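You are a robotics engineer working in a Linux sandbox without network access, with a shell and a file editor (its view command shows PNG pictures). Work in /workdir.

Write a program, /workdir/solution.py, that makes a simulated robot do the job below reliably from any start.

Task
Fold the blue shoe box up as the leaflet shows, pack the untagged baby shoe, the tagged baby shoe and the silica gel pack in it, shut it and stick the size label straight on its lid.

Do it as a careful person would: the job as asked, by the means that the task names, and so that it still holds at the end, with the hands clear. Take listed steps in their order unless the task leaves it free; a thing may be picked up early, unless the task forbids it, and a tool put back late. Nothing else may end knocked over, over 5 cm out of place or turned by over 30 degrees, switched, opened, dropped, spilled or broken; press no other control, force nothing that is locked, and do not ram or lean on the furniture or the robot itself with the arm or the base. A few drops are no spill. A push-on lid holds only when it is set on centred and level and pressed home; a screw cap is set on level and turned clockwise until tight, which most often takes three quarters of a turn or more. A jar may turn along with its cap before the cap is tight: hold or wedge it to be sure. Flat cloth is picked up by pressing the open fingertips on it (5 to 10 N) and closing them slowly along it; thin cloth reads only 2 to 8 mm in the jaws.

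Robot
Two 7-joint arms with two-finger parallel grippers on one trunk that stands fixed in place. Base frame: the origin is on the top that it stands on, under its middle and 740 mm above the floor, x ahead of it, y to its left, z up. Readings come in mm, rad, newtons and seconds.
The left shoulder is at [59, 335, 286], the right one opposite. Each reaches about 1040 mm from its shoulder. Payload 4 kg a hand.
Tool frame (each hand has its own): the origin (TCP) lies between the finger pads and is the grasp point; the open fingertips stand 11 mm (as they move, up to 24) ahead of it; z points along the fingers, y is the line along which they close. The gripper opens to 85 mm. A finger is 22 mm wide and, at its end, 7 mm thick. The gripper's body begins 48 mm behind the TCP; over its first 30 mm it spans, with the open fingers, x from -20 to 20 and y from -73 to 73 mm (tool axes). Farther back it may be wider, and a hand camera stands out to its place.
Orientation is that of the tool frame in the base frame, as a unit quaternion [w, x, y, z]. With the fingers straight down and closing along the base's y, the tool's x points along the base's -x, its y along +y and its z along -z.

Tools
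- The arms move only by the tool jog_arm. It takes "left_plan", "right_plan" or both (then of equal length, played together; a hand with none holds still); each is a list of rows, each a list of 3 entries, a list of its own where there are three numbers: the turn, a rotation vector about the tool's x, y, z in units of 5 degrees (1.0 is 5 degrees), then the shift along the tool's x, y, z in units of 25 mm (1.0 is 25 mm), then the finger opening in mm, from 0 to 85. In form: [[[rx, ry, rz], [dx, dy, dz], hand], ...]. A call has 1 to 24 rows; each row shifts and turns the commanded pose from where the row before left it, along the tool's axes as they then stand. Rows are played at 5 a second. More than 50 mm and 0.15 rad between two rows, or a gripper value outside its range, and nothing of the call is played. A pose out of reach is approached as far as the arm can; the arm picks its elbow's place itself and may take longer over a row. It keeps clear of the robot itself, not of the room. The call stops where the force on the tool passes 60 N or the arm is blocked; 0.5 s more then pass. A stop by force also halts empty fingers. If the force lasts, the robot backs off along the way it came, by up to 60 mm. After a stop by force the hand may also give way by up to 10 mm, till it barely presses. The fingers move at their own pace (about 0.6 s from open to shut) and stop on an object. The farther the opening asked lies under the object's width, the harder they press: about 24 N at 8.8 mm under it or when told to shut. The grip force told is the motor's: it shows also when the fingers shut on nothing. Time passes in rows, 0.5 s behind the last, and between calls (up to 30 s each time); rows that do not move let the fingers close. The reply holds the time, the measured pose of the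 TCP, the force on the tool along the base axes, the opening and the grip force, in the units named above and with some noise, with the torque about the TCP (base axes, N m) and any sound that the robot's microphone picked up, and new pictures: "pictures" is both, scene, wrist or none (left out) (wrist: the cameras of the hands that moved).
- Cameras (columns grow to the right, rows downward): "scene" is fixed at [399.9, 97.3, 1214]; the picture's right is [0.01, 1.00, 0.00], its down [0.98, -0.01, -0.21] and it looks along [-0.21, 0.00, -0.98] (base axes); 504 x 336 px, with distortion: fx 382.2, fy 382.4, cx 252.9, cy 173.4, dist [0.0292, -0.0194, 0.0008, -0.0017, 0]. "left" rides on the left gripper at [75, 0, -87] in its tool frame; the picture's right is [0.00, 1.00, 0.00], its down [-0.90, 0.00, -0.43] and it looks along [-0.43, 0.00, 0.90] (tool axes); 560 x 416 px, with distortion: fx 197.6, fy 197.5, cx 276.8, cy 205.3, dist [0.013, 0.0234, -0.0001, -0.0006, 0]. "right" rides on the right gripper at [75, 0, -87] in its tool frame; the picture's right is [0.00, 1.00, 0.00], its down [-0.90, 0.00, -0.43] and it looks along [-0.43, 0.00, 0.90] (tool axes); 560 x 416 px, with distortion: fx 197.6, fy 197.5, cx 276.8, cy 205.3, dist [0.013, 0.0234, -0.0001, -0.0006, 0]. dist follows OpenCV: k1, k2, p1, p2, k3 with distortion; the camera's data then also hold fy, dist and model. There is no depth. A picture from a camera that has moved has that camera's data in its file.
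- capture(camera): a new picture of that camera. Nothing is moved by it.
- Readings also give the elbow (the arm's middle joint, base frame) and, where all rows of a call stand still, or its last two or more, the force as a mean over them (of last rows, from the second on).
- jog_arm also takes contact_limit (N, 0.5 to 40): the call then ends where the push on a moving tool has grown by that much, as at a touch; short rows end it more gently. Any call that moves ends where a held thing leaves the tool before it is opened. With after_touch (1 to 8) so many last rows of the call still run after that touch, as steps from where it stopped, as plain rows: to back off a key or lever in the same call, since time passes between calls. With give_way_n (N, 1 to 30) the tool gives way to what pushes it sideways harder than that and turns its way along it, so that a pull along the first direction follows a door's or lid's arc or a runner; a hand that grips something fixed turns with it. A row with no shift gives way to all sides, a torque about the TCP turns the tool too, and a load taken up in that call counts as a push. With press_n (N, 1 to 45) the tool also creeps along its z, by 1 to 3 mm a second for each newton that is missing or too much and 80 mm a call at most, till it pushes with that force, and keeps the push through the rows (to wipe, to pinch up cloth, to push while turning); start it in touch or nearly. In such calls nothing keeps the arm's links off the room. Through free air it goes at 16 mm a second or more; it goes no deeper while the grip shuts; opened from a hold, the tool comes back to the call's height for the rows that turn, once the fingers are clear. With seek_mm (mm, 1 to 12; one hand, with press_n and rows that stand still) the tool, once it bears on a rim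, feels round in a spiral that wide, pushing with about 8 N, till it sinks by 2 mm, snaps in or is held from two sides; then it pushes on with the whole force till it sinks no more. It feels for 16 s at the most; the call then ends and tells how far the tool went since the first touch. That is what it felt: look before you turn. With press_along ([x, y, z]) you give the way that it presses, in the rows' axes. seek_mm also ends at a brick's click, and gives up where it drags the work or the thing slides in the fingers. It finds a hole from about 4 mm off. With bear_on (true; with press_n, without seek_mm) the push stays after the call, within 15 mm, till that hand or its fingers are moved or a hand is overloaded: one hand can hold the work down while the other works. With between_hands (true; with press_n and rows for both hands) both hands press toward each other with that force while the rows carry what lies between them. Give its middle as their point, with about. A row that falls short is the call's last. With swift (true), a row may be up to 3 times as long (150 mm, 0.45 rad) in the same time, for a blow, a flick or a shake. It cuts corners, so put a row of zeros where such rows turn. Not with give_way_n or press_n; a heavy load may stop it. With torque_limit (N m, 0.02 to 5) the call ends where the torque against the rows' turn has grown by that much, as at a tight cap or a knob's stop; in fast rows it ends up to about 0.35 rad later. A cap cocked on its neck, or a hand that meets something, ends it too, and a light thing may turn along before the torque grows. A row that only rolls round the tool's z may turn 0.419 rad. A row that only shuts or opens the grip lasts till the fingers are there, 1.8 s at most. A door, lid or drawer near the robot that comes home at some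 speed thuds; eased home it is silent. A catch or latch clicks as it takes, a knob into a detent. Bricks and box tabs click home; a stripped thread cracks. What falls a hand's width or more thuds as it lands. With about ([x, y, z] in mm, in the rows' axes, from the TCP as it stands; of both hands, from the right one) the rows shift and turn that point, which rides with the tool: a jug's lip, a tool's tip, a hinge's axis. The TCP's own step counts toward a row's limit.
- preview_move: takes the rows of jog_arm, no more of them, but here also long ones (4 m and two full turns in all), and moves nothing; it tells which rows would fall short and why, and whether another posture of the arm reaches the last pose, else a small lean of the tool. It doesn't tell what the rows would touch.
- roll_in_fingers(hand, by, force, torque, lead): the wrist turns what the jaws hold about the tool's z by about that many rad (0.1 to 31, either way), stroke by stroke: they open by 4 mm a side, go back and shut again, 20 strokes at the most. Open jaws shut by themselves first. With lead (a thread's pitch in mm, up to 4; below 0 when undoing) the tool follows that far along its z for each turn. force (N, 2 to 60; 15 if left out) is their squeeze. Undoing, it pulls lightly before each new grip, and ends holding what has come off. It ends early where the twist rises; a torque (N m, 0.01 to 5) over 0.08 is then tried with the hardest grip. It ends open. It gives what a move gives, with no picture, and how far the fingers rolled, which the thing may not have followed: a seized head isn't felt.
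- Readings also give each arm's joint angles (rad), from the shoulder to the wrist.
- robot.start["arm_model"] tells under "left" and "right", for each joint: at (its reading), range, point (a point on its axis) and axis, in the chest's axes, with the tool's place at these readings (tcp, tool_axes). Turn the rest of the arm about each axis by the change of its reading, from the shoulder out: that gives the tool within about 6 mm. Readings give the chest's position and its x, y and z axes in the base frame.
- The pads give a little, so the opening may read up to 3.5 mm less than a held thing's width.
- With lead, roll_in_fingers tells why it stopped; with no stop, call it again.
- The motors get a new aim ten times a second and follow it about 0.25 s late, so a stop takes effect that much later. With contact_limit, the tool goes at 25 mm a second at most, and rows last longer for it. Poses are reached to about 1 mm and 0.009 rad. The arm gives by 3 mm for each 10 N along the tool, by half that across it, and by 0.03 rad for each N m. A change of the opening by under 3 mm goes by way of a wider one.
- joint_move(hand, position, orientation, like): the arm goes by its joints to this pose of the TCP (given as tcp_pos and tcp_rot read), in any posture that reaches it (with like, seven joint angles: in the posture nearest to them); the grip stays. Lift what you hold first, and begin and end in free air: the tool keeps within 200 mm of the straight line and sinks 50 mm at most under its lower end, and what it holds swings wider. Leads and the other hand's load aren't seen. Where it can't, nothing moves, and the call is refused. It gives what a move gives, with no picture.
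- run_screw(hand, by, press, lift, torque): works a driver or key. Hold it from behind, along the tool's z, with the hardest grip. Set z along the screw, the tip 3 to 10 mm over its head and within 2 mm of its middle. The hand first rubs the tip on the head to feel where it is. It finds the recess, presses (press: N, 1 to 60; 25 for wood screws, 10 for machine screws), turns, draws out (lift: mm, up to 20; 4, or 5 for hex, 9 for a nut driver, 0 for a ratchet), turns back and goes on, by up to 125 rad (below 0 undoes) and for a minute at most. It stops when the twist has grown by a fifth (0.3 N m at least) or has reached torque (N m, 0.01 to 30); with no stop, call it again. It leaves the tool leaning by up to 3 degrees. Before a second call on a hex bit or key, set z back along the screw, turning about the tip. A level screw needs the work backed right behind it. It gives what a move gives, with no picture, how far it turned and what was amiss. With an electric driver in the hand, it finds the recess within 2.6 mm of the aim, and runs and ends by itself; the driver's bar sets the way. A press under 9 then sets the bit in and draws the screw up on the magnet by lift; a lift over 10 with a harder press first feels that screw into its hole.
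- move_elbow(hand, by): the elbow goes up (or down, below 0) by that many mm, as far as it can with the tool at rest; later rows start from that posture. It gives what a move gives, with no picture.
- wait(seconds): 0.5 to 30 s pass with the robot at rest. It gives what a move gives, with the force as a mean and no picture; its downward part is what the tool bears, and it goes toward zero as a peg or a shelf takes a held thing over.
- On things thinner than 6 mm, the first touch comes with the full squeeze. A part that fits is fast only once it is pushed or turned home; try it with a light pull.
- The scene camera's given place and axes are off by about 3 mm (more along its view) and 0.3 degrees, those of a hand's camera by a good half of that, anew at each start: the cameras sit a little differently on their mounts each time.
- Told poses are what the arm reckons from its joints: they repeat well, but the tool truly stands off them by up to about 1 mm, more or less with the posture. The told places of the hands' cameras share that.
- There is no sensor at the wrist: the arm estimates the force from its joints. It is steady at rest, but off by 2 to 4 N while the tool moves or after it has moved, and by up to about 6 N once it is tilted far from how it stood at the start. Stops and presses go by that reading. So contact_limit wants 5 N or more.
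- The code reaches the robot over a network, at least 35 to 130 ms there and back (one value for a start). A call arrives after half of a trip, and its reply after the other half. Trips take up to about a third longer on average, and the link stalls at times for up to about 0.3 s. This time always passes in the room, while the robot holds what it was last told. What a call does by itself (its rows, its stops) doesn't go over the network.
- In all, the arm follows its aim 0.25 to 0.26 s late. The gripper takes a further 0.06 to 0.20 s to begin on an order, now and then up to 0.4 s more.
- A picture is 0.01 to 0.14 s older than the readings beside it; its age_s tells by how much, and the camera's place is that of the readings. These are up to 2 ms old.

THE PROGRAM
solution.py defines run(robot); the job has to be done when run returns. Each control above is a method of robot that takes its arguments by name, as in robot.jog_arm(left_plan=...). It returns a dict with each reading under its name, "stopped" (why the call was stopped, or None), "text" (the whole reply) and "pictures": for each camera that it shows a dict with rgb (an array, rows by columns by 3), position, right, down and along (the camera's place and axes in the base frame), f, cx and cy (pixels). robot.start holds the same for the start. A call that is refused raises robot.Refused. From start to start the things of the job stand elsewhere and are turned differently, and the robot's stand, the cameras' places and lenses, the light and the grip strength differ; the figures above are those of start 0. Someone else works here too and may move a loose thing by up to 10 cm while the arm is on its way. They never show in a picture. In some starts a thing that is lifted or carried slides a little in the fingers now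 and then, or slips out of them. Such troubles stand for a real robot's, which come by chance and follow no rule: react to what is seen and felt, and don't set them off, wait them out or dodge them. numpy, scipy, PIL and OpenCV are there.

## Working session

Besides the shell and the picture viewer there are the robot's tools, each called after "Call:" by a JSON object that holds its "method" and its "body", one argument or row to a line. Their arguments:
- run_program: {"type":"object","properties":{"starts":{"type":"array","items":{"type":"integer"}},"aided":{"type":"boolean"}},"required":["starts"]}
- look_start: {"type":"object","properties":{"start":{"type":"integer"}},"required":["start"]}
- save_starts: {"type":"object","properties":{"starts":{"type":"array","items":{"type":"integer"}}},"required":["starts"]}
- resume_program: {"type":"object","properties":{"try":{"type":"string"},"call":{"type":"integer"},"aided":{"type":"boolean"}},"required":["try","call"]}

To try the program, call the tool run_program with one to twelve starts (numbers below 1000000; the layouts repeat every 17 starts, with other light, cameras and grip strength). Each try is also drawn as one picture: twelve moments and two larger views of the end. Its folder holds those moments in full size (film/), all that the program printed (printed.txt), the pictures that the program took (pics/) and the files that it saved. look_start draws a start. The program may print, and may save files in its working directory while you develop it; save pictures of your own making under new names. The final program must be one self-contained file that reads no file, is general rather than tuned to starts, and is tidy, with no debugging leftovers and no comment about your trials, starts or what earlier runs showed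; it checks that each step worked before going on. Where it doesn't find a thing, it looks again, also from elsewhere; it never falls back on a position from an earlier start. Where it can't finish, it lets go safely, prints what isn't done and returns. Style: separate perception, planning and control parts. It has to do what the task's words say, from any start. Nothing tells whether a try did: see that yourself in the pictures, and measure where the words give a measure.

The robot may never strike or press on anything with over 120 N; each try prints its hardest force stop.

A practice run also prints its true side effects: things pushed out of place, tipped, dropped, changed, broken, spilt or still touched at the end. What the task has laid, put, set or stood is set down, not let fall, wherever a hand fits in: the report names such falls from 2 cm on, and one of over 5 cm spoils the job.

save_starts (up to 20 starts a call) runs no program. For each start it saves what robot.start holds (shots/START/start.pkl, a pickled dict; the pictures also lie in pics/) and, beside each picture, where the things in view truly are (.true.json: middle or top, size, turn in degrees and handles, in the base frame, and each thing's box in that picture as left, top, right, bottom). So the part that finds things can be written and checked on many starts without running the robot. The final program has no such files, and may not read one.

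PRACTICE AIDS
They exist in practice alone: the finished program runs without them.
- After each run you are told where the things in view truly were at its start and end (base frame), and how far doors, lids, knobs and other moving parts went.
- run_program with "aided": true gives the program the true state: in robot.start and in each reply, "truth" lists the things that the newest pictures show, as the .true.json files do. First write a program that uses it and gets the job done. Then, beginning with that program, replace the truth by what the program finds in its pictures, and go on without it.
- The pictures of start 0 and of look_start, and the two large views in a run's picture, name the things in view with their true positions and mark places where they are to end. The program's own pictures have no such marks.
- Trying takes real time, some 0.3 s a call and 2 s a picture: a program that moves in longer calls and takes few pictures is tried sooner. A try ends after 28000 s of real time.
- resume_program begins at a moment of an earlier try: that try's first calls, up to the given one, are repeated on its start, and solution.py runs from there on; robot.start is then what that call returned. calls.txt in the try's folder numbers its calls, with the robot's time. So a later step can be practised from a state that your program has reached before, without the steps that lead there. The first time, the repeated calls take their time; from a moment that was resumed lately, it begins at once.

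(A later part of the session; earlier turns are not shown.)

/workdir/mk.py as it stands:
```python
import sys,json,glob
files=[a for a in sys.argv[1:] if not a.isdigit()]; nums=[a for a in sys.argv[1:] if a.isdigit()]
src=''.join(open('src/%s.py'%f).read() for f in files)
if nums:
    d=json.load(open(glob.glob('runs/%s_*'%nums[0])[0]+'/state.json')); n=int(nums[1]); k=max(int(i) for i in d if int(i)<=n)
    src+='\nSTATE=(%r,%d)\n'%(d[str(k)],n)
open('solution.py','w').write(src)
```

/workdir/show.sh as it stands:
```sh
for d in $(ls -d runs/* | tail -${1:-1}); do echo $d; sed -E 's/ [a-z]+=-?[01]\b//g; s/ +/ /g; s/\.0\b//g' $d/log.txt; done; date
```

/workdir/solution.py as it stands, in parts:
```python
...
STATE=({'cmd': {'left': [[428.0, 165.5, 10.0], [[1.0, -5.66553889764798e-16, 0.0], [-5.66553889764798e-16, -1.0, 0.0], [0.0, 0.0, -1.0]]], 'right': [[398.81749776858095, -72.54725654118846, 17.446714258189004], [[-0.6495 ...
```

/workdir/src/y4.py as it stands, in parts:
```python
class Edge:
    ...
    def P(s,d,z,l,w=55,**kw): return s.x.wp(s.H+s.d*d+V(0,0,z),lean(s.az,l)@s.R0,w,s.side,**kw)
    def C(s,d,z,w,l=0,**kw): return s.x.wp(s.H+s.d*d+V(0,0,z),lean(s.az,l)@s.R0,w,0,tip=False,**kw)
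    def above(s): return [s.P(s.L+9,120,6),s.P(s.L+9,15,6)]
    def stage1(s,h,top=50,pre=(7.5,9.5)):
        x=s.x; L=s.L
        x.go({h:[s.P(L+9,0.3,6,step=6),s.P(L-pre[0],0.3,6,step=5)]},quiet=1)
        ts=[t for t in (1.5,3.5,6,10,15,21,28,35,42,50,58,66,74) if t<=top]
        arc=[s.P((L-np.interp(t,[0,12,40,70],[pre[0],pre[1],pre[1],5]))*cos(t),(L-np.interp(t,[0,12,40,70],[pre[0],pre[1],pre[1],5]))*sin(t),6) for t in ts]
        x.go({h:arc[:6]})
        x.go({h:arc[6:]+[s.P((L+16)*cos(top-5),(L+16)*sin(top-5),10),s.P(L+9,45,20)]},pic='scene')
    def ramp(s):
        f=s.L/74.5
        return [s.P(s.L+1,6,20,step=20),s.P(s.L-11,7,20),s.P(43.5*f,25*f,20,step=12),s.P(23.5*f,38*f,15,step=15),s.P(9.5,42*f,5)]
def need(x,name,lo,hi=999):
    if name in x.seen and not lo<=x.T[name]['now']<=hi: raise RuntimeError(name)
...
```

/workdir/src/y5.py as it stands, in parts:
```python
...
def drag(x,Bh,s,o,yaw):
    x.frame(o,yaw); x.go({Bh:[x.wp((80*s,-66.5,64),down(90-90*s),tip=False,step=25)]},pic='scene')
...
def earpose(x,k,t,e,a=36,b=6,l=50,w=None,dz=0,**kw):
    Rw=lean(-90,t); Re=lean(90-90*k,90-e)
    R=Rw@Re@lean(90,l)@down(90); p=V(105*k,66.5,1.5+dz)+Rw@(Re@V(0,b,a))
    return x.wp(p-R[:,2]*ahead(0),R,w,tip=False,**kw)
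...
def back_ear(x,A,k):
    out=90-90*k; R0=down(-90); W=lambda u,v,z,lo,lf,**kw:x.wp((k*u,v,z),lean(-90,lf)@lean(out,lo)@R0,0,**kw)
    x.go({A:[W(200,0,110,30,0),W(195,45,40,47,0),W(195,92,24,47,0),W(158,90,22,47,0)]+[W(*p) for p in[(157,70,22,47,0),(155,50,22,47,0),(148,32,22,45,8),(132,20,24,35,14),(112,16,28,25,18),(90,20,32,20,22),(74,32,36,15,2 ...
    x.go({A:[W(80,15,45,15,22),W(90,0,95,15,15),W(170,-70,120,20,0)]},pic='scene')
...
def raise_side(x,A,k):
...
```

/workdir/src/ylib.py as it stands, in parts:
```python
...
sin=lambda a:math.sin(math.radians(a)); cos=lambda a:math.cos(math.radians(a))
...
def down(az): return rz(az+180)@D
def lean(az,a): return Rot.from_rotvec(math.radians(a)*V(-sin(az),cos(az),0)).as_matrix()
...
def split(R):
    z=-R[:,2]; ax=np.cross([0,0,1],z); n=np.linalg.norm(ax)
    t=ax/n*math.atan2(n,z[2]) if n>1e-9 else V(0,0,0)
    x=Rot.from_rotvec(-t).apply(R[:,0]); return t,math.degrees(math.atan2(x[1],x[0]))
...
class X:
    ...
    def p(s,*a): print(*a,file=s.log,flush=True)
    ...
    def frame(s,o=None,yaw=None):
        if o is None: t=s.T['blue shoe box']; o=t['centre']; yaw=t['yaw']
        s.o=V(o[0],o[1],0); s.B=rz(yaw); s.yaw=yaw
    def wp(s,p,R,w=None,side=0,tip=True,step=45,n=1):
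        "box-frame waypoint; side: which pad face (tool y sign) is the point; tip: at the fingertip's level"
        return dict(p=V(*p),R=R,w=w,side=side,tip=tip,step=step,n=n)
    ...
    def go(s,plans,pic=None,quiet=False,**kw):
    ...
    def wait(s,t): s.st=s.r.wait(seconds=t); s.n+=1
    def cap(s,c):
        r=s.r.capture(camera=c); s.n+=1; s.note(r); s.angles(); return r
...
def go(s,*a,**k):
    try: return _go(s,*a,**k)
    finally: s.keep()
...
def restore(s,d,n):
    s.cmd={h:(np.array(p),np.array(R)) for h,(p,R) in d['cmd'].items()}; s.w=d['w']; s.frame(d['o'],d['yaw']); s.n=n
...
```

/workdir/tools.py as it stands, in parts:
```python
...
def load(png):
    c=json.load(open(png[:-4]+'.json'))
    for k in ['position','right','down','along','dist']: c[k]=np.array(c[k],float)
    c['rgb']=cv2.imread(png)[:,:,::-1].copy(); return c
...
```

```bash
cd /workdir; python - <<'E'
import json,glob
for s in range(17):
    T={}
    for f in glob.glob('shots/%d/pics/*.true.json'%s):
        d=json.load(open(f))
        for t in (d if isinstance(d,list) else d.get('things',d)): T[t['name']]=t
    b=T.get('blue shoe box',{})
    print(s,b.get('centre'),b.get('yaw'),[ (k[:8],T[k]['centre'][:2],T[k].get('yaw')) for k in ('untagged baby shoe','tagged baby shoe','silica gel pack','size label') if k in T])
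E
```

```text
0 [227.0, 219.0, 2.0] 84.0 [('untagged', [237.0, -278.0], -35.0), ('tagged b', [230.0, -121.0], 86.0), ('silica g', [94.0, -75.0], 128.0), ('size lab', [261.0, 594.0], 76.0)]
1 [480.0, -92.0, 2.0] 144.0 [('untagged', [803.0, -417.0], -26.0), ('tagged b', [653.0, -372.0], 136.0), ('silica g', [444.0, -440.0], -110.0), ('size lab', [184.0, -48.0], 110.0)]
2 [267.0, -253.0, 2.0] 76.0 [('untagged', [228.0, -683.0], -142.0), ('tagged b', [235.0, -560.0], 87.0), ('silica g', [16.0, -487.0], -23.0), ('size lab', [212.0, 137.0], 127.0)]
3 [314.0, -191.0, 2.0] 107.0 [('untagged', [249.0, -605.0], 30.0), ('tagged b', [0.0, -446.0], -98.0), ('silica g', [86.0, -591.0], -9.0), ('size lab', [185.0, 157.0], 53.0)]
4 [291.0, 38.0, 2.0] 112.0 [('untagged', [218.0, -415.0], -36.0), ('tagged b', [217.0, -276.0], 77.0), ('silica g', [75.0, -224.0], 137.0), ('size lab', [256.0, 393.0], 90.0)]
5 [313.0, 265.0, 2.0] 101.0 [('untagged', [97.0, -198.0], 58.0), ('tagged b', [204.0, -29.0], 141.0), ('silica g', [101.0, -33.0], -21.0), ('size lab', [108.0, 531.0], 83.0)]
6 [338.0, 244.0, 2.0] 74.0 [('untagged', [55.0, -139.0], 65.0), ('tagged b', [313.0, -176.0], -44.0), ('silica g', [102.0, 23.0], 57.0), ('size lab', [286.0, 624.0], 101.0)]
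7 [313.0, 76.0, 2.0] 87.0 [('untagged', [32.0, -156.0], 10.0), ('tagged b', [222.0, -278.0], 92.0), ('silica g', [152.0, -185.0], 16.0), ('size lab', [341.0, 421.0], 102.0)]
8 [247.0, 144.0, 2.0] 99.0 [('untagged', [296.0, -234.0], -168.0), ('tagged b', [36.0, -191.0], 136.0), ('silica g', [160.0, -324.0], -162.0), ('size lab', [335.0, 554.0], 126.0)]
9 [326.0, -256.0, 2.0] 93.0 [('untagged', [289.0, -712.0], -173.0), ('tagged b', [157.0, -555.0], -108.0), ('silica g', [9.0, -506.0], 41.0), ('size lab', [186.0, 102.0], 57.0)]
10 [258.0, -279.0, 2.0] 71.0 [('untagged', [18.0, -518.0], 124.0), ('tagged b', [225.0, -663.0], 25.0), ('silica g', [392.0, -486.0], 136.0), ('size lab', [167.0, 49.0], 102.0)]
11 [263.0, -201.0, 2.0] 63.0 [('untagged', [236.0, -665.0], -163.0), ('tagged b', [0.0, -484.0], 23.0), ('silica g', [215.0, -531.0], 6.0), ('size lab', [215.0, 152.0], 64.0)]
12 [308.0, 91.0, 2.0] 86.0 [('untagged', [233.0, -392.0], -143.0), ('tagged b', [299.0, -250.0], 113.0), ('silica g', [119.0, -111.0], 140.0), ('size lab', [301.0, 424.0], 99.0)]
13 [293.0, -202.0, 2.0] 106.0 [('untagged', [151.0, -710.0], -5.0), ('tagged b', [346.0, -654.0], -1.0), ('silica g', [161.0, -519.0], 80.0), ('size lab', [193.0, 122.0], 87.0)]
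14 [238.0, 221.0, 2.0] -119.0 [('untagged', [86.0, 656.0], 72.0), ('tagged b', [166.0, 528.0], -116.0), ('silica g', [33.0, 569.0], -177.0), ('size lab', [206.0, -90.0], -126.0)]
15 [338.0, -176.0, 2.0] 88.0 [('untagged', [293.0, -594.0], 19.0), ('tagged b', [67.0, -599.0], 65.0), ('silica g', [204.0, -498.0], -139.0), ('size lab', [139.0, 118.0], 81.0)]
16 [276.0, 90.0, 2.0] 88.0 [('untagged', [356.0, -306.0], -113.0), ('tagged b', [11.0, -168.0], 103.0), ('silica g', [157.0, -242.0], 171.0), ('size lab', [327.0, 458.0], 124.0)]
```

View /workdir/v/top0.png

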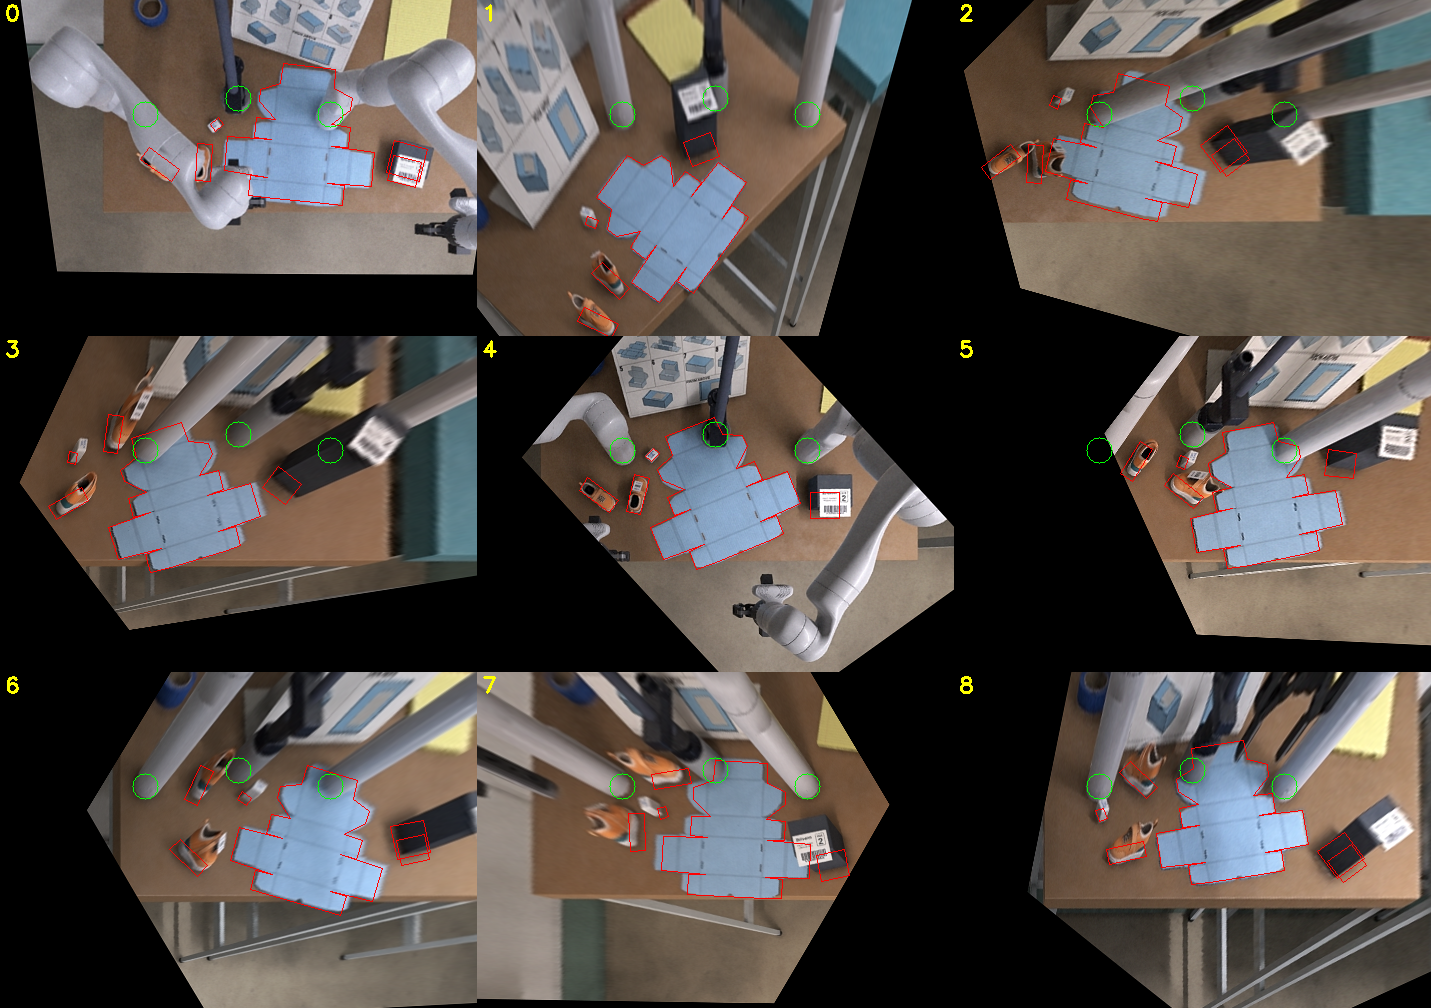

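```bash
cd /workdir; cat > src/m.py <<'E'
def run(robot):
    x=X(robot); A='left'; B='right'; k=1; wp=x.wp
    try:
        x.frame((338,-176),88)
        RP=lean(180,20)@down(-90)
        x.go({B:[wp((-50,0,150),RP,0),wp((-50,0,15),RP),wp((-50,0,-7),RP,step=6)]})
        raise_side(x,A,k)
        e=Edge(x,(0,-5),90-90*k,0,-90)
        I=lambda u,z,l,w,**kw:x.wp((k*u,-5,z),lean(e.az,l)@e.R0,w,-e.side,**kw)
        x.go({A:[I(235,95,15,0),I(175,95,15,0,step=20),I(135,105,15,0,step=15),I(105,110,12,0,step=15)]},pic='scene')
        x.go({A:[I(84,104,8,0,step=12),I(70,92,0,0,step=12),I(66,82,-8,0,n=3)]},pic='scene')
        x.go({A:[I(66,82,-8,w) for w in range(6,73,6)]+[I(66,80,0,72),I(66,78,8,72)]},pic='scene')
        x.go({A:[I(*p) for p in[(66,72,8,66),(66,66,8,60),(67,60,6,54),(69,54,4,48),(72,48,2,42),(76,43,0,36)]]},pic='scene')
        x.go({A:[I(*p) for p in[(80,39,0,30),(85,36,0,25),(90,34,0,20),(95,33,0,15)]]},pic='scene')
        for z,w in ((36,13),(30,13),(24,12),(18,11),(13,11),(13,0)):
            x.go({A:[e.C(104.5,z,w,n=4)]},pic='both')
        x.go({A:[e.C(104.5,30,4,n=2),e.C(104.5,34,30,n=3),e.C(104.5,130,30)]},pic='both')
    except RuntimeError as e: x.p('ABORT',e)
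E
python mk.py ylib y4 y5 m
```

```text
(no output)
```

Call:
{"method": "run_program", "body": {
  "starts": [15],
  "aided": true
}}

```text
start 15: the program ran to its end; ended at 53 s after 23 calls; force stops 0; side effects: shoebox is still touched; picture: runs/030_start15/film.png
truly, at the start (base frame, mm): blue shoe box middle [338.0, -176.0, 2.0], turned 88.0 degrees; untagged baby shoe middle [293.0, -594.0, 31.0], turned 19.0 degrees; blue shoe box inside top [334.0, -176.0, 3.0], turned 88.0 degrees; tagged baby shoe middle [67.0, -599.0, 31.0], turned 65.0 degrees; silica gel pack middle [204.0, -498.0, 13.0], turned -139.0 degrees; size label middle [139.0, 118.0, 75.0], turned 81.0 degrees; shoe strap middle [291.0, -588.0, 46.0], turned to -0.0 degrees (shut 0.0, open 110.0); blue shoe box right front ear middle [446.0, -45.0, 2.0], turned to -0.0 degrees (shut 90.0, open 0.0); blue shoe box front wall middle [442.0, -180.0, 2.0], turned to 0.0 degrees (shut 90.0, open 0.0); blue shoe box left inner wall middle [328.0, -403.0, 2.0], turned to 0.0 degrees (shut 90.0, open 0.0); blue shoe box left wall top middle [330.0, -363.0, 2.0], turned to 0.0 degrees (shut 90.0, open 0.0); blue shoe box right outer wall middle [344.0, -30.0, 2.0], turned to -0.0 degrees (shut 90.0, open 0.0); blue shoe box left front ear middle [435.0, -315.0, 2.0], turned to -0.0 degrees (shut 90.0, open 0.0); blue shoe box right wall top middle [346.0, 11.0, 2.0], turned to 0.0 degrees (shut 90.0, open 0.0); blue shoe box right inner wall middle [347.0, 51.0, 2.0], turned to 0.0 degrees (shut 90.0, open 0.0); blue shoe box left outer wall middle [332.0, -322.0, 2.0], turned to -0.0 degrees (shut 90.0, open 0.0)
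truly, at the end (base frame, mm): blue shoe box middle [338.0, -177.0, 2.0], turned 88.0 degrees; untagged baby shoe middle [293.0, -594.0, 31.0], turned 19.0 degrees; blue shoe box inside top [334.0, -176.0, 3.0], turned 88.0 degrees; tagged baby shoe middle [67.0, -599.0, 31.0], turned 65.0 degrees; size label middle [139.0, 118.0, 75.0], turned 81.0 degrees; blue shoe box right inner wall middle [344.0, -49.0, 81.0], turned to 94.0 degrees (shut 90.0, open 0.0); blue shoe box right wall top middle [345.0, -18.0, 62.0], turned to 9.4 degrees (shut 90.0, open 0.0); blue shoe box left outer wall middle [332.0, -322.0, 2.0], turned to 0.2 degrees (shut 90.0, open 0.0); blue shoe box right outer wall middle [344.0, -44.0, 30.0], turned to 49.5 degrees (shut 90.0, open 0.0); blue shoe box front wall middle [442.0, -181.0, 2.0], turned to 0.1 degrees (shut 90.0, open 0.0); blue shoe box back wall middle [234.0, -172.0, 2.0], turned to -0.0 degrees (shut 90.0, open 0.0); blue shoe box left front ear middle [435.0, -316.0, 2.0], turned to 1.0 degrees (shut 90.0, open 0.0); blue shoe box left back ear middle [230.0, -307.0, 2.0], turned to 1.0 degrees (shut 90.0, open 0.0); blue shoe box left wall top middle [330.0, -363.0, 2.0], turned to -0.0 degrees (shut 90.0, open 0.0); blue shoe box right front ear middle [447.0, -46.0, 2.0], turned to 0.0 degrees (shut 90.0, open 0.0); blue shoe box right back ear middle [242.0, -37.0, 2.0], turned to 0.0 degrees (shut 90.0, open 0.0)
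truly, parts that move: shoe strap turns from 0 (shut) to 110 (open) degrees: -0 at the start, -0 to -0 on the way, -0 at the end; blue shoe box right front ear turns from 90 (shut) to 0 (open) degrees: -0 at the start, -0 to -0 on the way, 0 at the end; blue shoe box front wall turns from 90 (shut) to 0 (open) degrees: 0 at the start, 0 to 0.1 on the way, 0.1 at the end; blue shoe box left inner wall turns from 90 (shut) to 0 (open) degrees: 0 at the start, 0 to 0 on the way, -0 at the end; blue shoe box left wall top turns from 90 (shut) to 0 (open) degrees: 0 at the start, 0 to 0 on the way, -0 at the end; blue shoe box right outer wall turns from 90 (shut) to 0 (open) degrees: -0 at the start, -0 to 89.2 on the way, 49.5 at the end; blue shoe box left front ear turns from 90 (shut) to 0 (open) degrees: -0 at the start, -0 to 1 on the way, 1 at the end; blue shoe box right wall top turns from 90 (shut) to 0 (open) degrees: 0 at the start, -1.1 to 21.7 on the way, 9.4 at the end
```

```bash
cd /workdir; sh show.sh
```

```text
runs/030_start15
2 t8 r err [ 0.4 -0.4 9.8] F [ 0.3 1.5 31.6] w 0
4 t14 l err [1.2 0.4 0.1] F [1.3 0.2 1.1] w 55.1
6 t18 l err [ 6.4 0.4 -0. ] F [ 9.4 -0.5 2.8] w 57.8
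7 t20 l err [0.3 0.1 0.9] F [-2. 1.2 1.1] w 55.1
 ANG 7 riw=14 box [338, -176, 2] 88 0
8 t23 l err [0.9 0.5 0.4] F [2.5 2.1 0.8] w 55.9
 ANG 8 riw=58 rwt=14 row=14 box [338, -176, 2] 88 0
9 t26 l err [1.6 0.3 3.9] F [4.1 1.5 6.9] w 14.8
 ANG 9 riw=50 rwt=7 row=65 box [338, -176, 2] 88 0
10 t28 l err [0.8 0.6 1.1] F [-2.4 1.3 0.6] w 0
 ANG 10 riw=33 row=28 box [338, -176, 2] 88 0
11 t31 l err [0.8 0.8 0.4] F [ 0.3 -0.2 3.5] w 0
 ANG 11 riw=75 rwt=10 row=57 box [338, -176, 2] 88 0
12 t33 l err [0.4 0.1 0.5] F [-0.4 -0. 2.9] w 0
 ANG 12 riw=96 rwt=11 row=73 box [338, -176, 2] 88 0
13 t37 l err [0.2 0.2 0.6] F [-0.5 -0.3 2.9] w 71.1
 ANG 13 riw=104 rwt=9 row=68 box [338, -176, 2] 88 0
14 t39 l err [0.4 0.1 1.9] F [-1.4 0.9 3.9] w 36.5
 ANG 14 riw=133 rwt=9 row=87 box [338, -176, 2] 88 0
15 t41 l err [0.2 0.7 0.8] F [-1.8 0.3 3.3] w 15.2
 ANG 15 riw=155 row=88 rwt=14 box [338, -176, 2] 88 0
 ! 16 ['stopped in row 4 (left hand): the held thing left the tool; the commanded pose is now the measured one']
17 t43 l err [-1.4 -0.9 3. ] F [-1.9 -1.8 7.1] w 13.3
 ANG 17 row=89 riw=154 rwt=19 box [338, -176, 2] 87 0
18 t44 l err [-1.4 -0.6 4.8] F [-1.3 0.2 10.7] w 13.3
 ANG 18 row=88 riw=154 rwt=20 box [338, -176, 2] 87 0
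19 t46 l err [-2.2 -0.7 10.5] F [ 1.6 3.3 22.4] w 13.3
 ANG 19 row=89 riw=154 rwt=20 box [338, -176, 2] 87 0
20 t47 l err [-2.2 -0.8 16.5] F [ 3.2 6.1 31.3] w 12.9
 ANG 20 row=89 riw=154 rwt=20 box [338, -176, 2] 87 0
21 t49 l err [-2.4 -0.9 21.3] F [ 5. 8.1 41.1] w 13.3
 ANG 21 row=89 riw=154 rwt=20 box [338, -176, 2] 87 0
22 t50 l err [-0.3 -1.2 21.2] F [10.8 5.9 41. ] w 11
 ANG 22 row=88 riw=155 rwt=22 box [338, -177, 2] 87 0
23 t53 l err [-0.3 -0.7 1.6] F [-1.6 -0.3 -0.1] w 30
 ANG 23 riw=94 rwt=9 row=50 box [338, -177, 2] 88 0
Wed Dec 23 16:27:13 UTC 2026
```

```bash
cd /workdir; for r in 021 022 023 024; do echo $r; sed -E 's/ [a-z]+=-?[01]\b//g; s/ +/ /g; s/\.0\b//g' runs/${r}_*/log.txt | cut -c1-150; done | grep -v err | head -120
```

```text
021
 ANG 6 fw=16 box [275, 91, 2] 89 0
 ANG 7 fw=144 rfe=-17 lfe=-17 box [275, 91, 2] 89 0
 ANG 9 rfe=-13 fw=87 lfe=-13 box [275, 91, 2] 89 0
 ANG 12 rfe=-13 fw=90 box [424, 62, 2] 90 1
 ANG 14 fw=87 rfe=-13 box [424, 62, 2] 90 0
 ANG 17 lbe=17 fw=87 rfe=-13 box [424, 62, 2] 90 0
 ANG 18 lbe=90 fw=87 rfe=-13 box [424, 62, 2] 90 0
 ANG 19 lbe=90 bw=47 fw=87 rfe=-13 box [424, 61, 2] 90 0
 ANG 20 lbe=90 bw=87 lfe=-13 fw=87 l=-12 box [426, 62, 2] 91 0
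 ANG 21 lbe=91 bw=88 lfe=-13 fw=87 l=-15 box [426, 62, 2] 91 0
 ANG 22 lbe=87 lfe=-13 bw=90 rfe=-13 fw=87 box [420, 67, 2] 94 0
 ANG 24 lbe=69 fw=91 lfe=-13 rfe=-4 bw=90 box [384, 80, 2] 111 0
 ANG 25 lbe=69 lfe=-13 rfe=-4 bw=90 fw=87 box [383, 80, 2] 112 0
ABORT right front ear
022
 ANG 22 lbe=90 bw=91 lfe=-13 fw=87 l=-24 box [426, 62, 2] 91 0
 ANG 23 lbe=86 lfe=-11 rfe=-13 bw=92 fw=87 l=-6 box [418, 67, 2] 94 0
 ANG 25 rfe=169 lbe=86 fw=87 lfe=-10 bw=92 box [415, 66, 2] 95 0
 ANG 26 lbe=86 lfe=-9 bw=92 box [415, 67, 2] 95 0
 ANG 27 rbe=2 lbe=99 lfe=-10 bw=92 rfe=88 box [443, 53, 2] 80 0
 ANG 28 lbe=106 low=2 lfe=-10 bw=92 fw=92 box [451, 34, 4] 75 1
 ANG 29 lbe=106 lfe=-10 bw=92 rlw=3 fw=92 l=2 box [455, 42, 2] 73 0
 ANG 33 lbe=106 lfe=-10 bw=92 fw=92 l=2 box [454, 42, 2] 74 0
 ANG 34 lbe=106 rlw=3 lfe=-10 bw=92 fw=92 box [454, 42, 2] 74 0
 ANG 35 lbe=106 rlw=3 lfe=-10 bw=92 l=6 fw=92 box [454, 42, 2] 74 0
 ANG 37 lbe=106 lfe=-10 bw=92 fw=92 l=2 rlw=3 box [454, 42, 2] 74 0
 ANG 38 lbe=106 rlw=3 lfe=-10 bw=92 fw=92 l=2 box [454, 42, 2] 74 0
 ANG 39 lbe=106 rlw=3 lfe=-10 bw=92 l=8 box [454, 42, 2] 74 0
 ANG 40 lbe=106 rlw=-19 lfe=-10 bw=92 l=24 box [458, 36, 1] 72 0
 ANG 41 lbe=107 rlw=-10 lfe=-10 bw=92 rfe=88 box [458, 36, 2] 72 0
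 ANG 42 lbe=107 rlw=-6 lfe=-10 bw=92 rfe=88 box [457, 38, 2] 73 0
 ANG 43 lbe=107 rlw=-4 lfe=-10 bw=92 l=11 fw=92 box [456, 38, 2] 73 0
023
 ANG 14 fw=87 rfe=-13 box [424, 62, 2] 90 0
 ANG 17 lbe=17 fw=87 rfe=-13 box [424, 62, 2] 90 0
 ANG 18 lbe=90 fw=87 rfe=-13 box [424, 62, 2] 90 0
 ANG 19 lbe=90 bw=47 fw=87 lfe=-13 rfe=-13 box [424, 62, 2] 90 0
 ANG 20 bw=86 lfe=-13 fw=87 rfe=-13 box [424, 62, 2] 90 0
 ANG 21 bw=87 lfe=-13 fw=87 rfe=-13 box [424, 62, 2] 90 0
 ANG 22 lfe=-13 rfe=-13 bw=87 fw=87 box [424, 62, 2] 90 0
 ANG 23 rfe=165 fw=81 lfe=-13 box [423, 61, 2] 90 0
 ANG 24 lfe=-13 rfe=87 box [423, 61, 2] 90 0
 ANG 25 rbe=78 rfe=87 rlw=69 lfe=-13 box [434, 61, 2] 87 0
 ANG 26 rbe=167 lbe=56 bw=86 rfe=87 rlw=121 lfe=-13 box [428, 62, 3] 89 1
 ANG 27 lbe=56 lfe=-13 rlw=50 bw=86 box [431, 63, 2] 88 0
166.9
 ANG 31 lbe=56 riw=23 lfe=-13 bw=87 box [430, 60, 2] 88 0
 ANG 32 lbe=56 riw=57 rwt=13 row=14 rbe=88 rfe=86 rlw=74 box [429, 61, 2] 89 0
 ANG 33 lbe=56 riw=32 rlw=98 rwt=5 row=73 lfe=-13 rbe=88 box [429, 61, 2] 89 0
 ANG 35 lbe=56 lfe=-13 riw=27 bw=87 rlw=64 box [429, 61, 2] 89 0
 ANG 36 lbe=56 riw=44 rwt=7 rlw=98 row=70 rbe=88 rfe=86 box [429, 61, 2] 89 0
 ANG 37 rwt=8 lbe=56 riw=45 row=90 rbe=92 rfe=90 rlw=163 box [429, 61, 2] 89 0
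 ANG 38 riw=93 lbe=56 rwt=16 row=91 rbe=107 rfe=94 rlw=146 box [429, 61, 2] 89 0
 ANG 39 rwt=2 riw=122 lbe=56 row=88 rbe=89 rfe=89 rlw=125 box [429, 61, 2] 89 0
 ANG 40 rwt=2 riw=123 lbe=56 row=88 rbe=89 rfe=89 rlw=125 box [429, 61, 2] 89 0
 ! 41 ['stopped in row 4 (left hand): the held thing left the tool; the commanded pose is now the measured one']
 ANG 42 lbe=55 riw=97 rwt=8 rlw=108 row=75 rbe=88 rfe=86 box [427, 62, 2] 90 0
ABORT stop
024
 ANG 24 lbe=56 rbe=170 bw=87 lfe=-13 box [425, 62, 2] 89 0
 ANG 25 lbe=56 lfe=-13 rfe=-13 bw=87 box [425, 62, 2] 89 0
 ANG 26 rfe=160 lbe=56 rbe=91 fw=82 lfe=-13 box [423, 61, 2] 90 0
 ANG 27 lbe=56 lfe=-13 rfe=85 rbe=91 box [423, 61, 2] 90 0
 ANG 31 lbe=56 riw=17 lfe=-13 bw=87 rbe=91 box [424, 61, 2] 90 0
 ANG 32 lbe=56 riw=60 rwt=13 row=15 rfe=85 rbe=91 lfe=-13 box [424, 61, 2] 90 0
 ANG 33 lbe=56 riw=50 rwt=7 lfe=-13 row=66 rfe=85 rbe=91 box [424, 61, 2] 90 0
 ANG 34 lbe=56 lfe=-13 riw=35 bw=87 fw=79 box [424, 61, 2] 90 0
 ANG 35 lbe=56 riw=53 rwt=6 row=77 rfe=86 rbe=91 lfe=-13 box [424, 61, 2] 90 0
 ANG 36 lbe=56 riw=82 rwt=12 row=90 rfe=90 rbe=91 lfe=-13 box [424, 61, 2] 90 0
 ANG 37 rwt=10 lbe=56 riw=90 row=88 rfe=89 rbe=91 lfe=-13 box [424, 61, 2] 90 0
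 ANG 38 riw=127 rwt=13 lbe=56 row=90 rfe=90 lfe=-13 box [424, 61, 2] 90 0
 ANG 39 riw=126 rwt=32 lbe=56 row=90 rfe=90 lfe=-13 box [424, 61, 2] 90 0
 ANG 40 riw=124 row=90 rwt=54 lbe=56 rfe=90 lfe=-13 box [424, 61, 2] 90 0
 ANG 41 lbe=56 riw=72 rwt=26 rfe=85 rbe=90 row=51 box [425, 62, 2] 90 0
```

```bash
cd /workdir; cat > src/m.py <<'E'
def run(robot):
    x=X(robot); x.restore(*STATE); A='left'; B='right'; k=1; wp=x.wp
    try:
        e=Edge(x,(0,-5),90-90*k,0,-90)
        x.go({A:[e.C(104.5,50,6,n=3)]},pic='scene')
        at=lambda *a,**kw:earpose(x,-1,*a,**kw)
        RP=lean(-90,20)@down(-90)
        x.go({B:[at(88,55,dz=0,step=4),at(88,55,w=20,n=3),at(88,55,w=20,dz=90,b=-20)]},pic='scene')
        x.go({B:[wp((-150,-100,140),RP,0),wp((-20,-110,110),RP),wp((-20,-105,55),RP)]},pic='both')
        x.go({A:[e.C(104.5,50,11,n=3)]},pic='scene')
        x.go({B:[wp((-20,-82,55),RP,step=6)]},pic='both')
        x.go({B:[wp((-20,-77,55),RP,step=3)]},pic='both')
        x.go({A:[e.C(104.5,50,0,n=3)]},pic='scene')
        for z,w in ((36,13),(30,13),(24,12),(18,11),(13,11)):
            x.go({A:[e.C(104.5,z,w,n=4)]},pic='both')
        x.go({A:[e.C(104.5,30,11,n=2),e.C(104.5,34,30,n=3),e.C(104.5,130,30)]},pic='both')
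    except RuntimeError as e: x.p('ABORT',e)
E
python mk.py ylib y4 y5 m 024 40; sed -n 36,42p runs/024_start16/calls.txt | cut -c1-150
```

```text
36 105.3 s jog_arm
37 109.0 s jog_arm
38 110.8 s jog_arm
39 112.4 s jog_arm
40 114.3 s jog_arm
41 116.7 s jog_arm
```

Call:
{"method": "resume_program", "body": {
  "try": "024_start16",
  "call": 40,
  "aided": true
}}

```text
start 16: the program ran to its end; ended at 138 s after 13 calls; force stops 0; side effects: shoebox right side is still touched; shoebox right roll is still touched; shoebox right inner is still touched; picture: runs/031_start16/film.png
truly, at the start (base frame, mm): blue shoe box middle [276.0, 90.0, 2.0], turned 88.0 degrees; untagged baby shoe middle [356.0, -306.0, 31.0], turned -113.0 degrees; blue shoe box inside top [272.0, 90.0, 3.0], turned 88.0 degrees; tagged baby shoe middle [11.0, -168.0, 31.0], turned 103.0 degrees; silica gel pack middle [157.0, -242.0, 13.0], turned 171.0 degrees; size label middle [327.0, 458.0, 75.0], turned 124.0 degrees; shoe strap middle [363.0, -309.0, 46.0], turned to -0.0 degrees (shut 0.0, open 110.0); blue shoe box front wall middle [380.0, 87.0, 2.0], turned to 0.0 degrees (shut 90.0, open 0.0); blue shoe box right front ear middle [382.0, 222.0, 2.0], turned to -0.0 degrees (shut 90.0, open 0.0); blue shoe box left front ear middle [375.0, -48.0, 2.0], turned to -0.0 degrees (shut 90.0, open 0.0); blue shoe box right outer wall middle [280.0, 236.0, 2.0], turned to -0.0 degrees (shut 90.0, open 0.0); blue shoe box left inner wall middle [270.0, -137.0, 2.0], turned to 0.0 degrees (shut 90.0, open 0.0); blue shoe box right wall top middle [281.0, 277.0, 2.0], turned to 0.0 degrees (shut 90.0, open 0.0); blue shoe box left wall top middle [271.0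, -97.0, 2.0], turned to 0.0 degrees (shut 90.0, open 0.0); blue shoe box right inner wall middle [282.0, 317.0, 2.0], turned to 0.0 degrees (shut 90.0, open 0.0); blue shoe box left outer wall middle [272.0, -56.0, 2.0], turned to -0.0 degrees (shut 90.0, open 0.0)
truly, at the end (base frame, mm): blue shoe box middle [434.0, 75.0, 65.0], turned 90.0 degrees; untagged baby shoe middle [356.0, -306.0, 31.0], turned -113.0 degrees; tagged baby shoe middle [11.0, -168.0, 31.0], turned 103.0 degrees; silica gel pack middle [157.0, -242.0, 13.0], turned 171.0 degrees; size label middle [327.0, 458.0, 75.0], turned 124.0 degrees; blue shoe box right inner wall middle [410.0, 158.0, 117.0], turned to 106.4 degrees (shut 90.0, open 0.0); blue shoe box right front ear middle [448.0, 171.0, 136.0], turned to 89.5 degrees (shut 90.0, open 0.0); blue shoe box right outer wall middle [414.0, 177.0, 115.0], turned to 89.3 degrees (shut 90.0, open 0.0); blue shoe box right wall top middle [394.0, 169.0, 148.0], turned to 53.0 degrees (shut 90.0, open 0.0); blue shoe box front wall middle [476.0, 65.0, 132.0], turned to 83.5 degrees (shut 90.0, open 0.0); blue shoe box left front ear middle [483.0, -68.0, 112.0], turned to -12.7 degrees (shut 90.0, open 0.0); blue shoe box back wall middle [353.0, 76.0, 60.0], turned to 81.8 degrees (shut 90.0, open 0.0); blue shoe box left outer wall middle [434.0, -69.0, 43.0], turned to 2.9 degrees (shut 90.0, open 0.0); blue shoe box right lid wing middle [286.0, 186.0, 158.0], turned to 0.1 degrees (shut 90.0, open 0.0); blue shoe box left back ear middle [373.0, -49.0, 53.0], turned to 49.5 degrees (shut 90.0, open 0.0); blue shoe box left wall top middle [434.0, -109.0, 38.0], turned to 1.3 degrees (shut 90.0, open 0.0)
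truly, parts that move: shoe strap turns from 0 (shut) to 110 (open) degrees: -0 at the start, -0 to -0 on the way, -0 at the end; blue shoe box front wall turns from 90 (shut) to 0 (open) degrees: 0 at the start, 0 to 83.5 on the way, 83.5 at the end; blue shoe box right front ear turns from 90 (shut) to 0 (open) degrees: -0 at the start, -0 to 90 on the way, 89.5 at the end; blue shoe box left front ear turns from 90 (shut) to 0 (open) degrees: -0 at the start, -12.7 to -0 on the way, -12.7 at the end; blue shoe box right outer wall turns from 90 (shut) to 0 (open) degrees: -0 at the start, -0 to 90.4 on the way, 89.3 at the end; blue shoe box left inner wall turns from 90 (shut) to 0 (open) degrees: 0 at the start, 0 to 0 on the way, -0 at the end; blue shoe box right wall top turns from 90 (shut) to 0 (open) degrees: 0 at the start, 0 to 69.2 on the way, 53 at the end; blue shoe box left wall top turns from 90 (shut) to 0 (open) degrees: 0 at the start, 0 to 1.3 on the way, 1.3 at the end
```

```bash
cd /workdir; sh show.sh
```

```text
runs/031_start16
41 t115 l err [ 1.1 -0.9 8.7] F [ 2.9 4.4 22.6] w 9.2
 ANG 41 riw=122 row=90 rwt=57 lbe=56 rfe=90 rbe=90 lfe=-13 box [424, 61, 2] 90 0
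42 t118 r err [-0.3 -0.6 0. ] F [0.3 0.7 0.3] w 20
 ANG 42 riw=120 row=90 rwt=59 rfe=90 rbe=90 lbe=50 box [424, 61, 2] 90 0
43 t123 r err [ 0.8 0.1 -0.4] F [0.2 0.6 1.6] w 0
 ANG 43 riw=120 row=90 rwt=60 rfe=90 fw=83 lfe=-13 bw=87 box [425, 61, 2] 90 0
44 t125 l err [ 1.2 -1.1 8.3] F [-0.8 0.9 1. ] w 11.6
 ANG 44 riw=119 row=90 rwt=57 rfe=90 rbe=90 fw=83 lfe=-13 bw=83 box [424, 63, 2] 90 0
45 t127 r err [ 0.1 -0.5 -1. ] F [ 1.7 -2. -0.2] w 0
 ANG 45 riw=120 row=90 rwt=57 rfe=90 rbe=90 fw=83 lfe=-13 bw=83 box [421, 63, 2] 88 0
46 t128 r err [-0.6 -0.2 -1.2] F [ 0.2 -2.3 -0.5] w 0
 ANG 46 riw=120 row=90 rwt=58 rfe=90 fw=83 rbe=90 lfe=-13 bw=83 box [416, 63, 2] 86 0
47 t129 l err [0.5 1.1 8.6] F [-0.7 4.2 1.4] w 9.6
 ANG 47 riw=121 row=90 rwt=59 rfe=90 fw=83 rbe=90 lfe=-13 bw=83 box [418, 61, 2] 87 0
48 t130 l err [-0.3 -0.7 -0.5] F [0.8 0.4 4.6] w 13.6
 ANG 48 row=90 riw=120 rfe=90 rwt=56 fw=83 lfe=-13 bw=83 lbe=50 box [416, 62, 2] 87 0
49 t132 l err [-0.4 -0.4 3.1] F [ 1.3 3.9 10.2] w 13.6
 ANG 49 row=90 riw=119 rfe=90 rwt=57 fw=83 lfe=-13 bw=83 lbe=50 box [416, 62, 2] 87 0
50 t133 l err [ 0.3 -0.8 8.3] F [ 2.5 3.9 25. ] w 11.6
 ANG 50 row=90 riw=118 rfe=90 fw=83 rwt=61 lfe=-13 bw=83 lbe=50 box [416, 62, 2] 87 1
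51 t134 l err [ 0.1 -0.8 13.8] F [ 3.9 6.4 35.8] w 11.6
 ANG 51 row=90 riw=112 rfe=90 fw=83 rwt=66 lfe=-13 bw=83 lbe=50 box [416, 62, 2] 87 1
52 t136 l err [-0.2 -1.1 18.4] F [ 5.2 8.6 44.8] w 11.6
 ANG 52 row=90 riw=109 rfe=90 fw=83 rwt=69 lfe=-13 bw=83 lbe=50 box [416, 62, 2] 87 1
53 t138 l err [-0. 0.4 -0.5] F [-1.4 0.4 0.3] w 30
 ANG 53 riw=106 row=89 rfe=90 rwt=53 fw=84 lfe=-13 bw=82 low=3 lbe=50 box [434, 76, 65] 91 32
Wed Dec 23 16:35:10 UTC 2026
```

Call:
{"method": "save_starts", "body": {
  "starts": [33,50,67]
}}

```text
shots/33: start.pkl, pics/000_scene.true.json, pics/000_right.true.json, pics/000_left.true.json
shots/50: start.pkl, pics/000_scene.true.json, pics/000_right.true.json, pics/000_left.true.json
shots/67: start.pkl, pics/000_scene.true.json, pics/000_right.true.json, pics/000_left.true.json
```

```bash
cd /workdir; python - <<'E'
import pickle
for s in (16,33,50,67):
    d=pickle.load(open('shots/%d/start.pkl'%s,'rb')); print(s,d['pictures']['scene']['position'],d['left_tcp_pos'],d['right_tcp_pos'],d['chest position'])
import json,glob
for s in (33,50,67):
    for t in json.load(open(glob.glob('shots/%d/pics/*scene.true.json'%s)[0]))[:6]: print(s,t['name'],t.get('centre'),t.get('yaw'))
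E
```

```text
16 [1190.5 -819.3  476.8] [434.6, 151.7, 309.1] [501.9, -208.3, 273.2] [-0.1, 0.1, 285.6]
33 [ 915.6 -627.3  346.7] [436.2, 143.4, 290.6] [429.2, -165.5, 286.2] [0.2, -0.2, 285.9]
50 [ 1533.5 -1042.2   494.4] [430.8, 159.7, 261.0] [407.4, -214.0, 340.7] [0.0, -0.1, 285.8]
67 [1021.2 -488.7  396.2] [486.2, 243.0, 314.0] [434.0, -154.1, 282.7] [0.0, -0.0, 285.7]Traceback (most recent call last):
  File "<stdin>", line 6, in <module>
KeyError: slice(None, 6, None)
```

```bash
cd /workdir; python - <<'E'
import json,glob
for s in (16,33,50,67):
    d=json.load(open(glob.glob('shots/%d/pics/*scene.true.json'%s)[0]))
    for t in d['things'][:6]: print(s,t['name'],t.get('centre'),t.get('yaw'))
E
cat >> src/ylib.py <<'E'
def angles(s):
    b=s.T.get('blue shoe box',{}); ab=lambda k:''.join(w[0] for w in k.split())
    a={ab(k):s.T[k]['now'] for k in s.seen if 'now' in s.T[k] and 'shoe' not in k}
    for k in s.seen:
        if k.endswith('ear') and k.split()[1][0]+'w' not in a:
            ax=np.array(s.T[k]['axis'])@s.B; sg=(1 if k.split()[1]=='front' else -1)
            if k.startswith('left'): ax=-ax
            a[k.split()[1][0]+'w~']=math.degrees(math.atan2(-ax[2]*sg,-ax[1]))%360
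    s.p('   ANG',s.n,' '.join('%s=%.0f'%kv for kv in sorted(a.items())),'box' if 'blue shoe box' in s.seen else 'old',b.get('centre'),b.get('yaw'),b.get('tilt',''))
X.angles=angles
E
```

```text
16 blue shoe box [276.0, 90.0, 2.0] 88.0
16 untagged baby shoe [356.0, -306.0, 31.0] -113.0
16 blue shoe box inside None 88.0
16 tagged baby shoe [11.0, -168.0, 31.0] 103.0
16 silica gel pack [157.0, -242.0, 13.0] 171.0
16 size label [327.0, 458.0, 75.0] 124.0
33 blue shoe box [276.0, 90.0, 2.0] 88.0
33 untagged baby shoe [356.0, -306.0, 31.0] -113.0
33 blue shoe box inside None 88.0
33 tagged baby shoe [11.0, -168.0, 31.0] 103.0
33 silica gel pack [157.0, -242.0, 13.0] 171.0
33 size label [327.0, 458.0, 75.0] 124.0
50 blue shoe box [276.0, 90.0, 2.0] 88.0
50 untagged baby shoe [356.0, -306.0, 31.0] -113.0
50 blue shoe box inside None 88.0
50 tagged baby shoe [11.0, -168.0, 31.0] 103.0
50 silica gel pack [157.0, -242.0, 13.0] 171.0
50 size label [327.0, 458.0, 75.0] 124.0
67 blue shoe box [276.0, 90.0, 2.0] 88.0
67 untagged baby shoe [356.0, -306.0, 31.0] -113.0
67 blue shoe box inside None 88.0
67 tagged baby shoe [11.0, -168.0, 31.0] 103.0
67 silica gel pack [157.0, -242.0, 13.0] 171.0
67 size label [327.0, 458.0, 75.0] 124.0
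```

```bash
cd /workdir; sed -i 's/math.atan2(-ax\[2\]\*sg,-ax\[1\])/math.atan2(ax[2]*sg,-ax[1])/' src/ylib.py
cat > src/y6.py <<'E'
def front(x,A,Bh,s,top=168):
    wp=x.wp; RA=lean(90+90*s,15)@down(180); e=Edge(x,(45*s,-66.5),-90,74.5,90-90*s)
    x.go({A:[wp((-15*s,40,150),RA,0),wp((-15*s,40,15),RA)],Bh:e.above()},quiet=1)
    x.go({A:[wp((-15*s,40,-7),RA,step=6)]},quiet=1)
    e.stage1(Bh)
    e=Edge(x,(80*s,-66.5),-90,74.5,90-90*s)
    over=lambda t,**k:e.P(60*cos(t)+1.5*sin(t),1.5+60*sin(t)-1.5*cos(t),0,**k)
    x.go({Bh:[e.P(83,45,20)]+e.ramp()+[e.P(-10,58,0,step=15)]+[over(t) for t in (110,120,130,138,146,154,160,top)]},pic='scene')
    x.wait(4); x.cap('scene')
    x.go({Bh:[over(t) for t in (155,140,125,110,95)]+[e.C(0,64,40,n=2)]},pic='scene')
    x.go({Bh:[e.C(0,64,0,n=3)]})
    x.go({A:[wp((-15*s,40,60),RA),wp((-150*s,105,130),RA)]},quiet=1)
def back(x,A,Bh,s):
    wp=x.wp; k=-s; RB=down(90-90*s); e=Edge(x,(105*k,97),90-90*k,63,90); RP=lean(-90,15)@down(-90)
    x.go({Bh:[wp((80*s,-66.5,64),RB,25,tip=False,n=2),wp((80*s,-66.5,95),RB,25),wp((50*s,28,95),RP,0),wp((50*s,28,12),RP),wp((50*s,28,-7),RP,step=6)],A:e.above()},pic='scene')
    e.stage1(A)
    at=lambda *a,**kw:earpose(x,k,*a,**kw)
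    x.go({A:e.ramp()+[e.C(0,56,20,n=2),at(0,90),at(0,90,w=0,n=3)]})
    x.go({A:[at(t,90) for t in (3,7,12,18,25,33,41,48)]})
    x.go({A:[at(t,e) for t,e in ((55,85),(62,78),(68,71),(74,64),(79,58),(85,55),(91,55))]},pic='scene'); need(x,'back wall',75)
    x.go({A:[at(91,55,dz=-10,step=4)]})
    x.go({Bh:[wp((50*s,28,10),RP,step=6),wp((60*s,20,100),RP),wp((170*s,-60,130),RP)]},pic='scene')
def front_ear(x,A,k):
    wp=x.wp; R0=down(-90); out=90-90*k
    c=lambda f,r=42,o=15:(k*(105+r*cos(f)+o*sin(f)),-67.5+r*sin(f)-o*cos(f))
    Rf=lambda f:lean(90,22*min(1,max(0,(f-60)/90)))@lean(out,25-10*min(1,max(0,(f-90)/60)))@R0
    x.go({A:[wp((*c(0,42,32),110),Rf(0),0),wp((*c(0,42,32),14),Rf(0))]+[wp((*c(f),14),Rf(f)) for f in range(0,166,15)]+[wp((*c(170),14),Rf(170),n=4)]},pic='scene')
    x.go({A:[wp((*c(135),50),Rf(170)),wp((*c(120),95),Rf(120)),wp((k*200,0,110),lean(out,12)@R0)]},pic='scene')
def roll(x,A,k,fold):
    e=Edge(x,(0,-5),90-90*k,0,-90)
    I=lambda u,z,l,w,**kw:x.wp((k*u,-5,z),lean(e.az,l)@e.R0,w,-e.side,**kw)
    if fold:
        x.go({A:[I(235,80,15,0),I(175,80,15,0,step=20),I(135,88,10,0,step=15),I(118,90,5,0,step=8)]},pic='scene')
        x.go({A:[I(108,90,0,0,step=4)]},pic='both')
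        x.go({A:[I(104,84,0,0,step=3)]},pic='both')
        x.go({A:[I(101,77,0,0,step=3)]},pic='both')
        x.go({A:[I(100,70,0,0,step=3)]},pic='both')
        x.go({A:[I(95,76,0,0,step=5),I(80,78,0,0,step=8),I(66,74,-8,0,n=3)]},pic='both')
    else:
        x.go({A:[I(235,95,15,0),I(175,95,15,0,step=20),I(135,105,15,0,step=15),I(105,110,12,0,step=15)]},pic='scene')
        x.go({A:[I(84,104,8,0,step=12),I(70,92,0,0,step=12),I(66,82,-8,0,n=3)]},pic='scene')
    x.go({A:[I(66,78,-8,w) for w in range(6,73,6)]+[I(66,78,0,72),I(66,76,8,72)]},pic='scene')
    x.go({A:[I(*p) for p in[(66,72,8,66),(66,66,8,60),(67,60,6,54),(69,54,4,48),(72,48,2,42),(76,43,0,36)]]},pic='both')
    x.go({A:[I(*p) for p in[(80,39,0,30),(85,36,0,25),(90,34,0,20),(95,33,0,15)]]},pic='both')
    for z,w in ((50,0),(36,13),(30,13),(24,12),(18,11),(13,11)):
        x.go({A:[e.C(104.5,z,w,n=4)]},pic='scene')
    x.go({A:[e.C(104.5,30,11,n=2),e.C(104.5,34,30,n=3),e.C(104.5,60,50,n=3),e.C(104.5,130,50)]},pic='both')
E
cat > src/m.py <<'E'
def run(robot):
    x=X(robot); A='right'; B='left'; s=1; wp=x.wp
    var={1190:0,915:1,1533:2,1021:3}[int(robot.start['pictures']['scene']['position'][0])]
    try:
        x.frame((276,90),88)
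        front(x,A,B,s); drag(x,B,s,(425,60),90); back(x,A,B,s)
        back_ear(x,B,s); front_ear(x,B,s); raise_side(x,B,s); roll(x,B,s,var==1)
    except RuntimeError as e: x.p('ABORT',e)
E
python mk.py ylib y4 y5 y6 m
```

```text
(no output)
```

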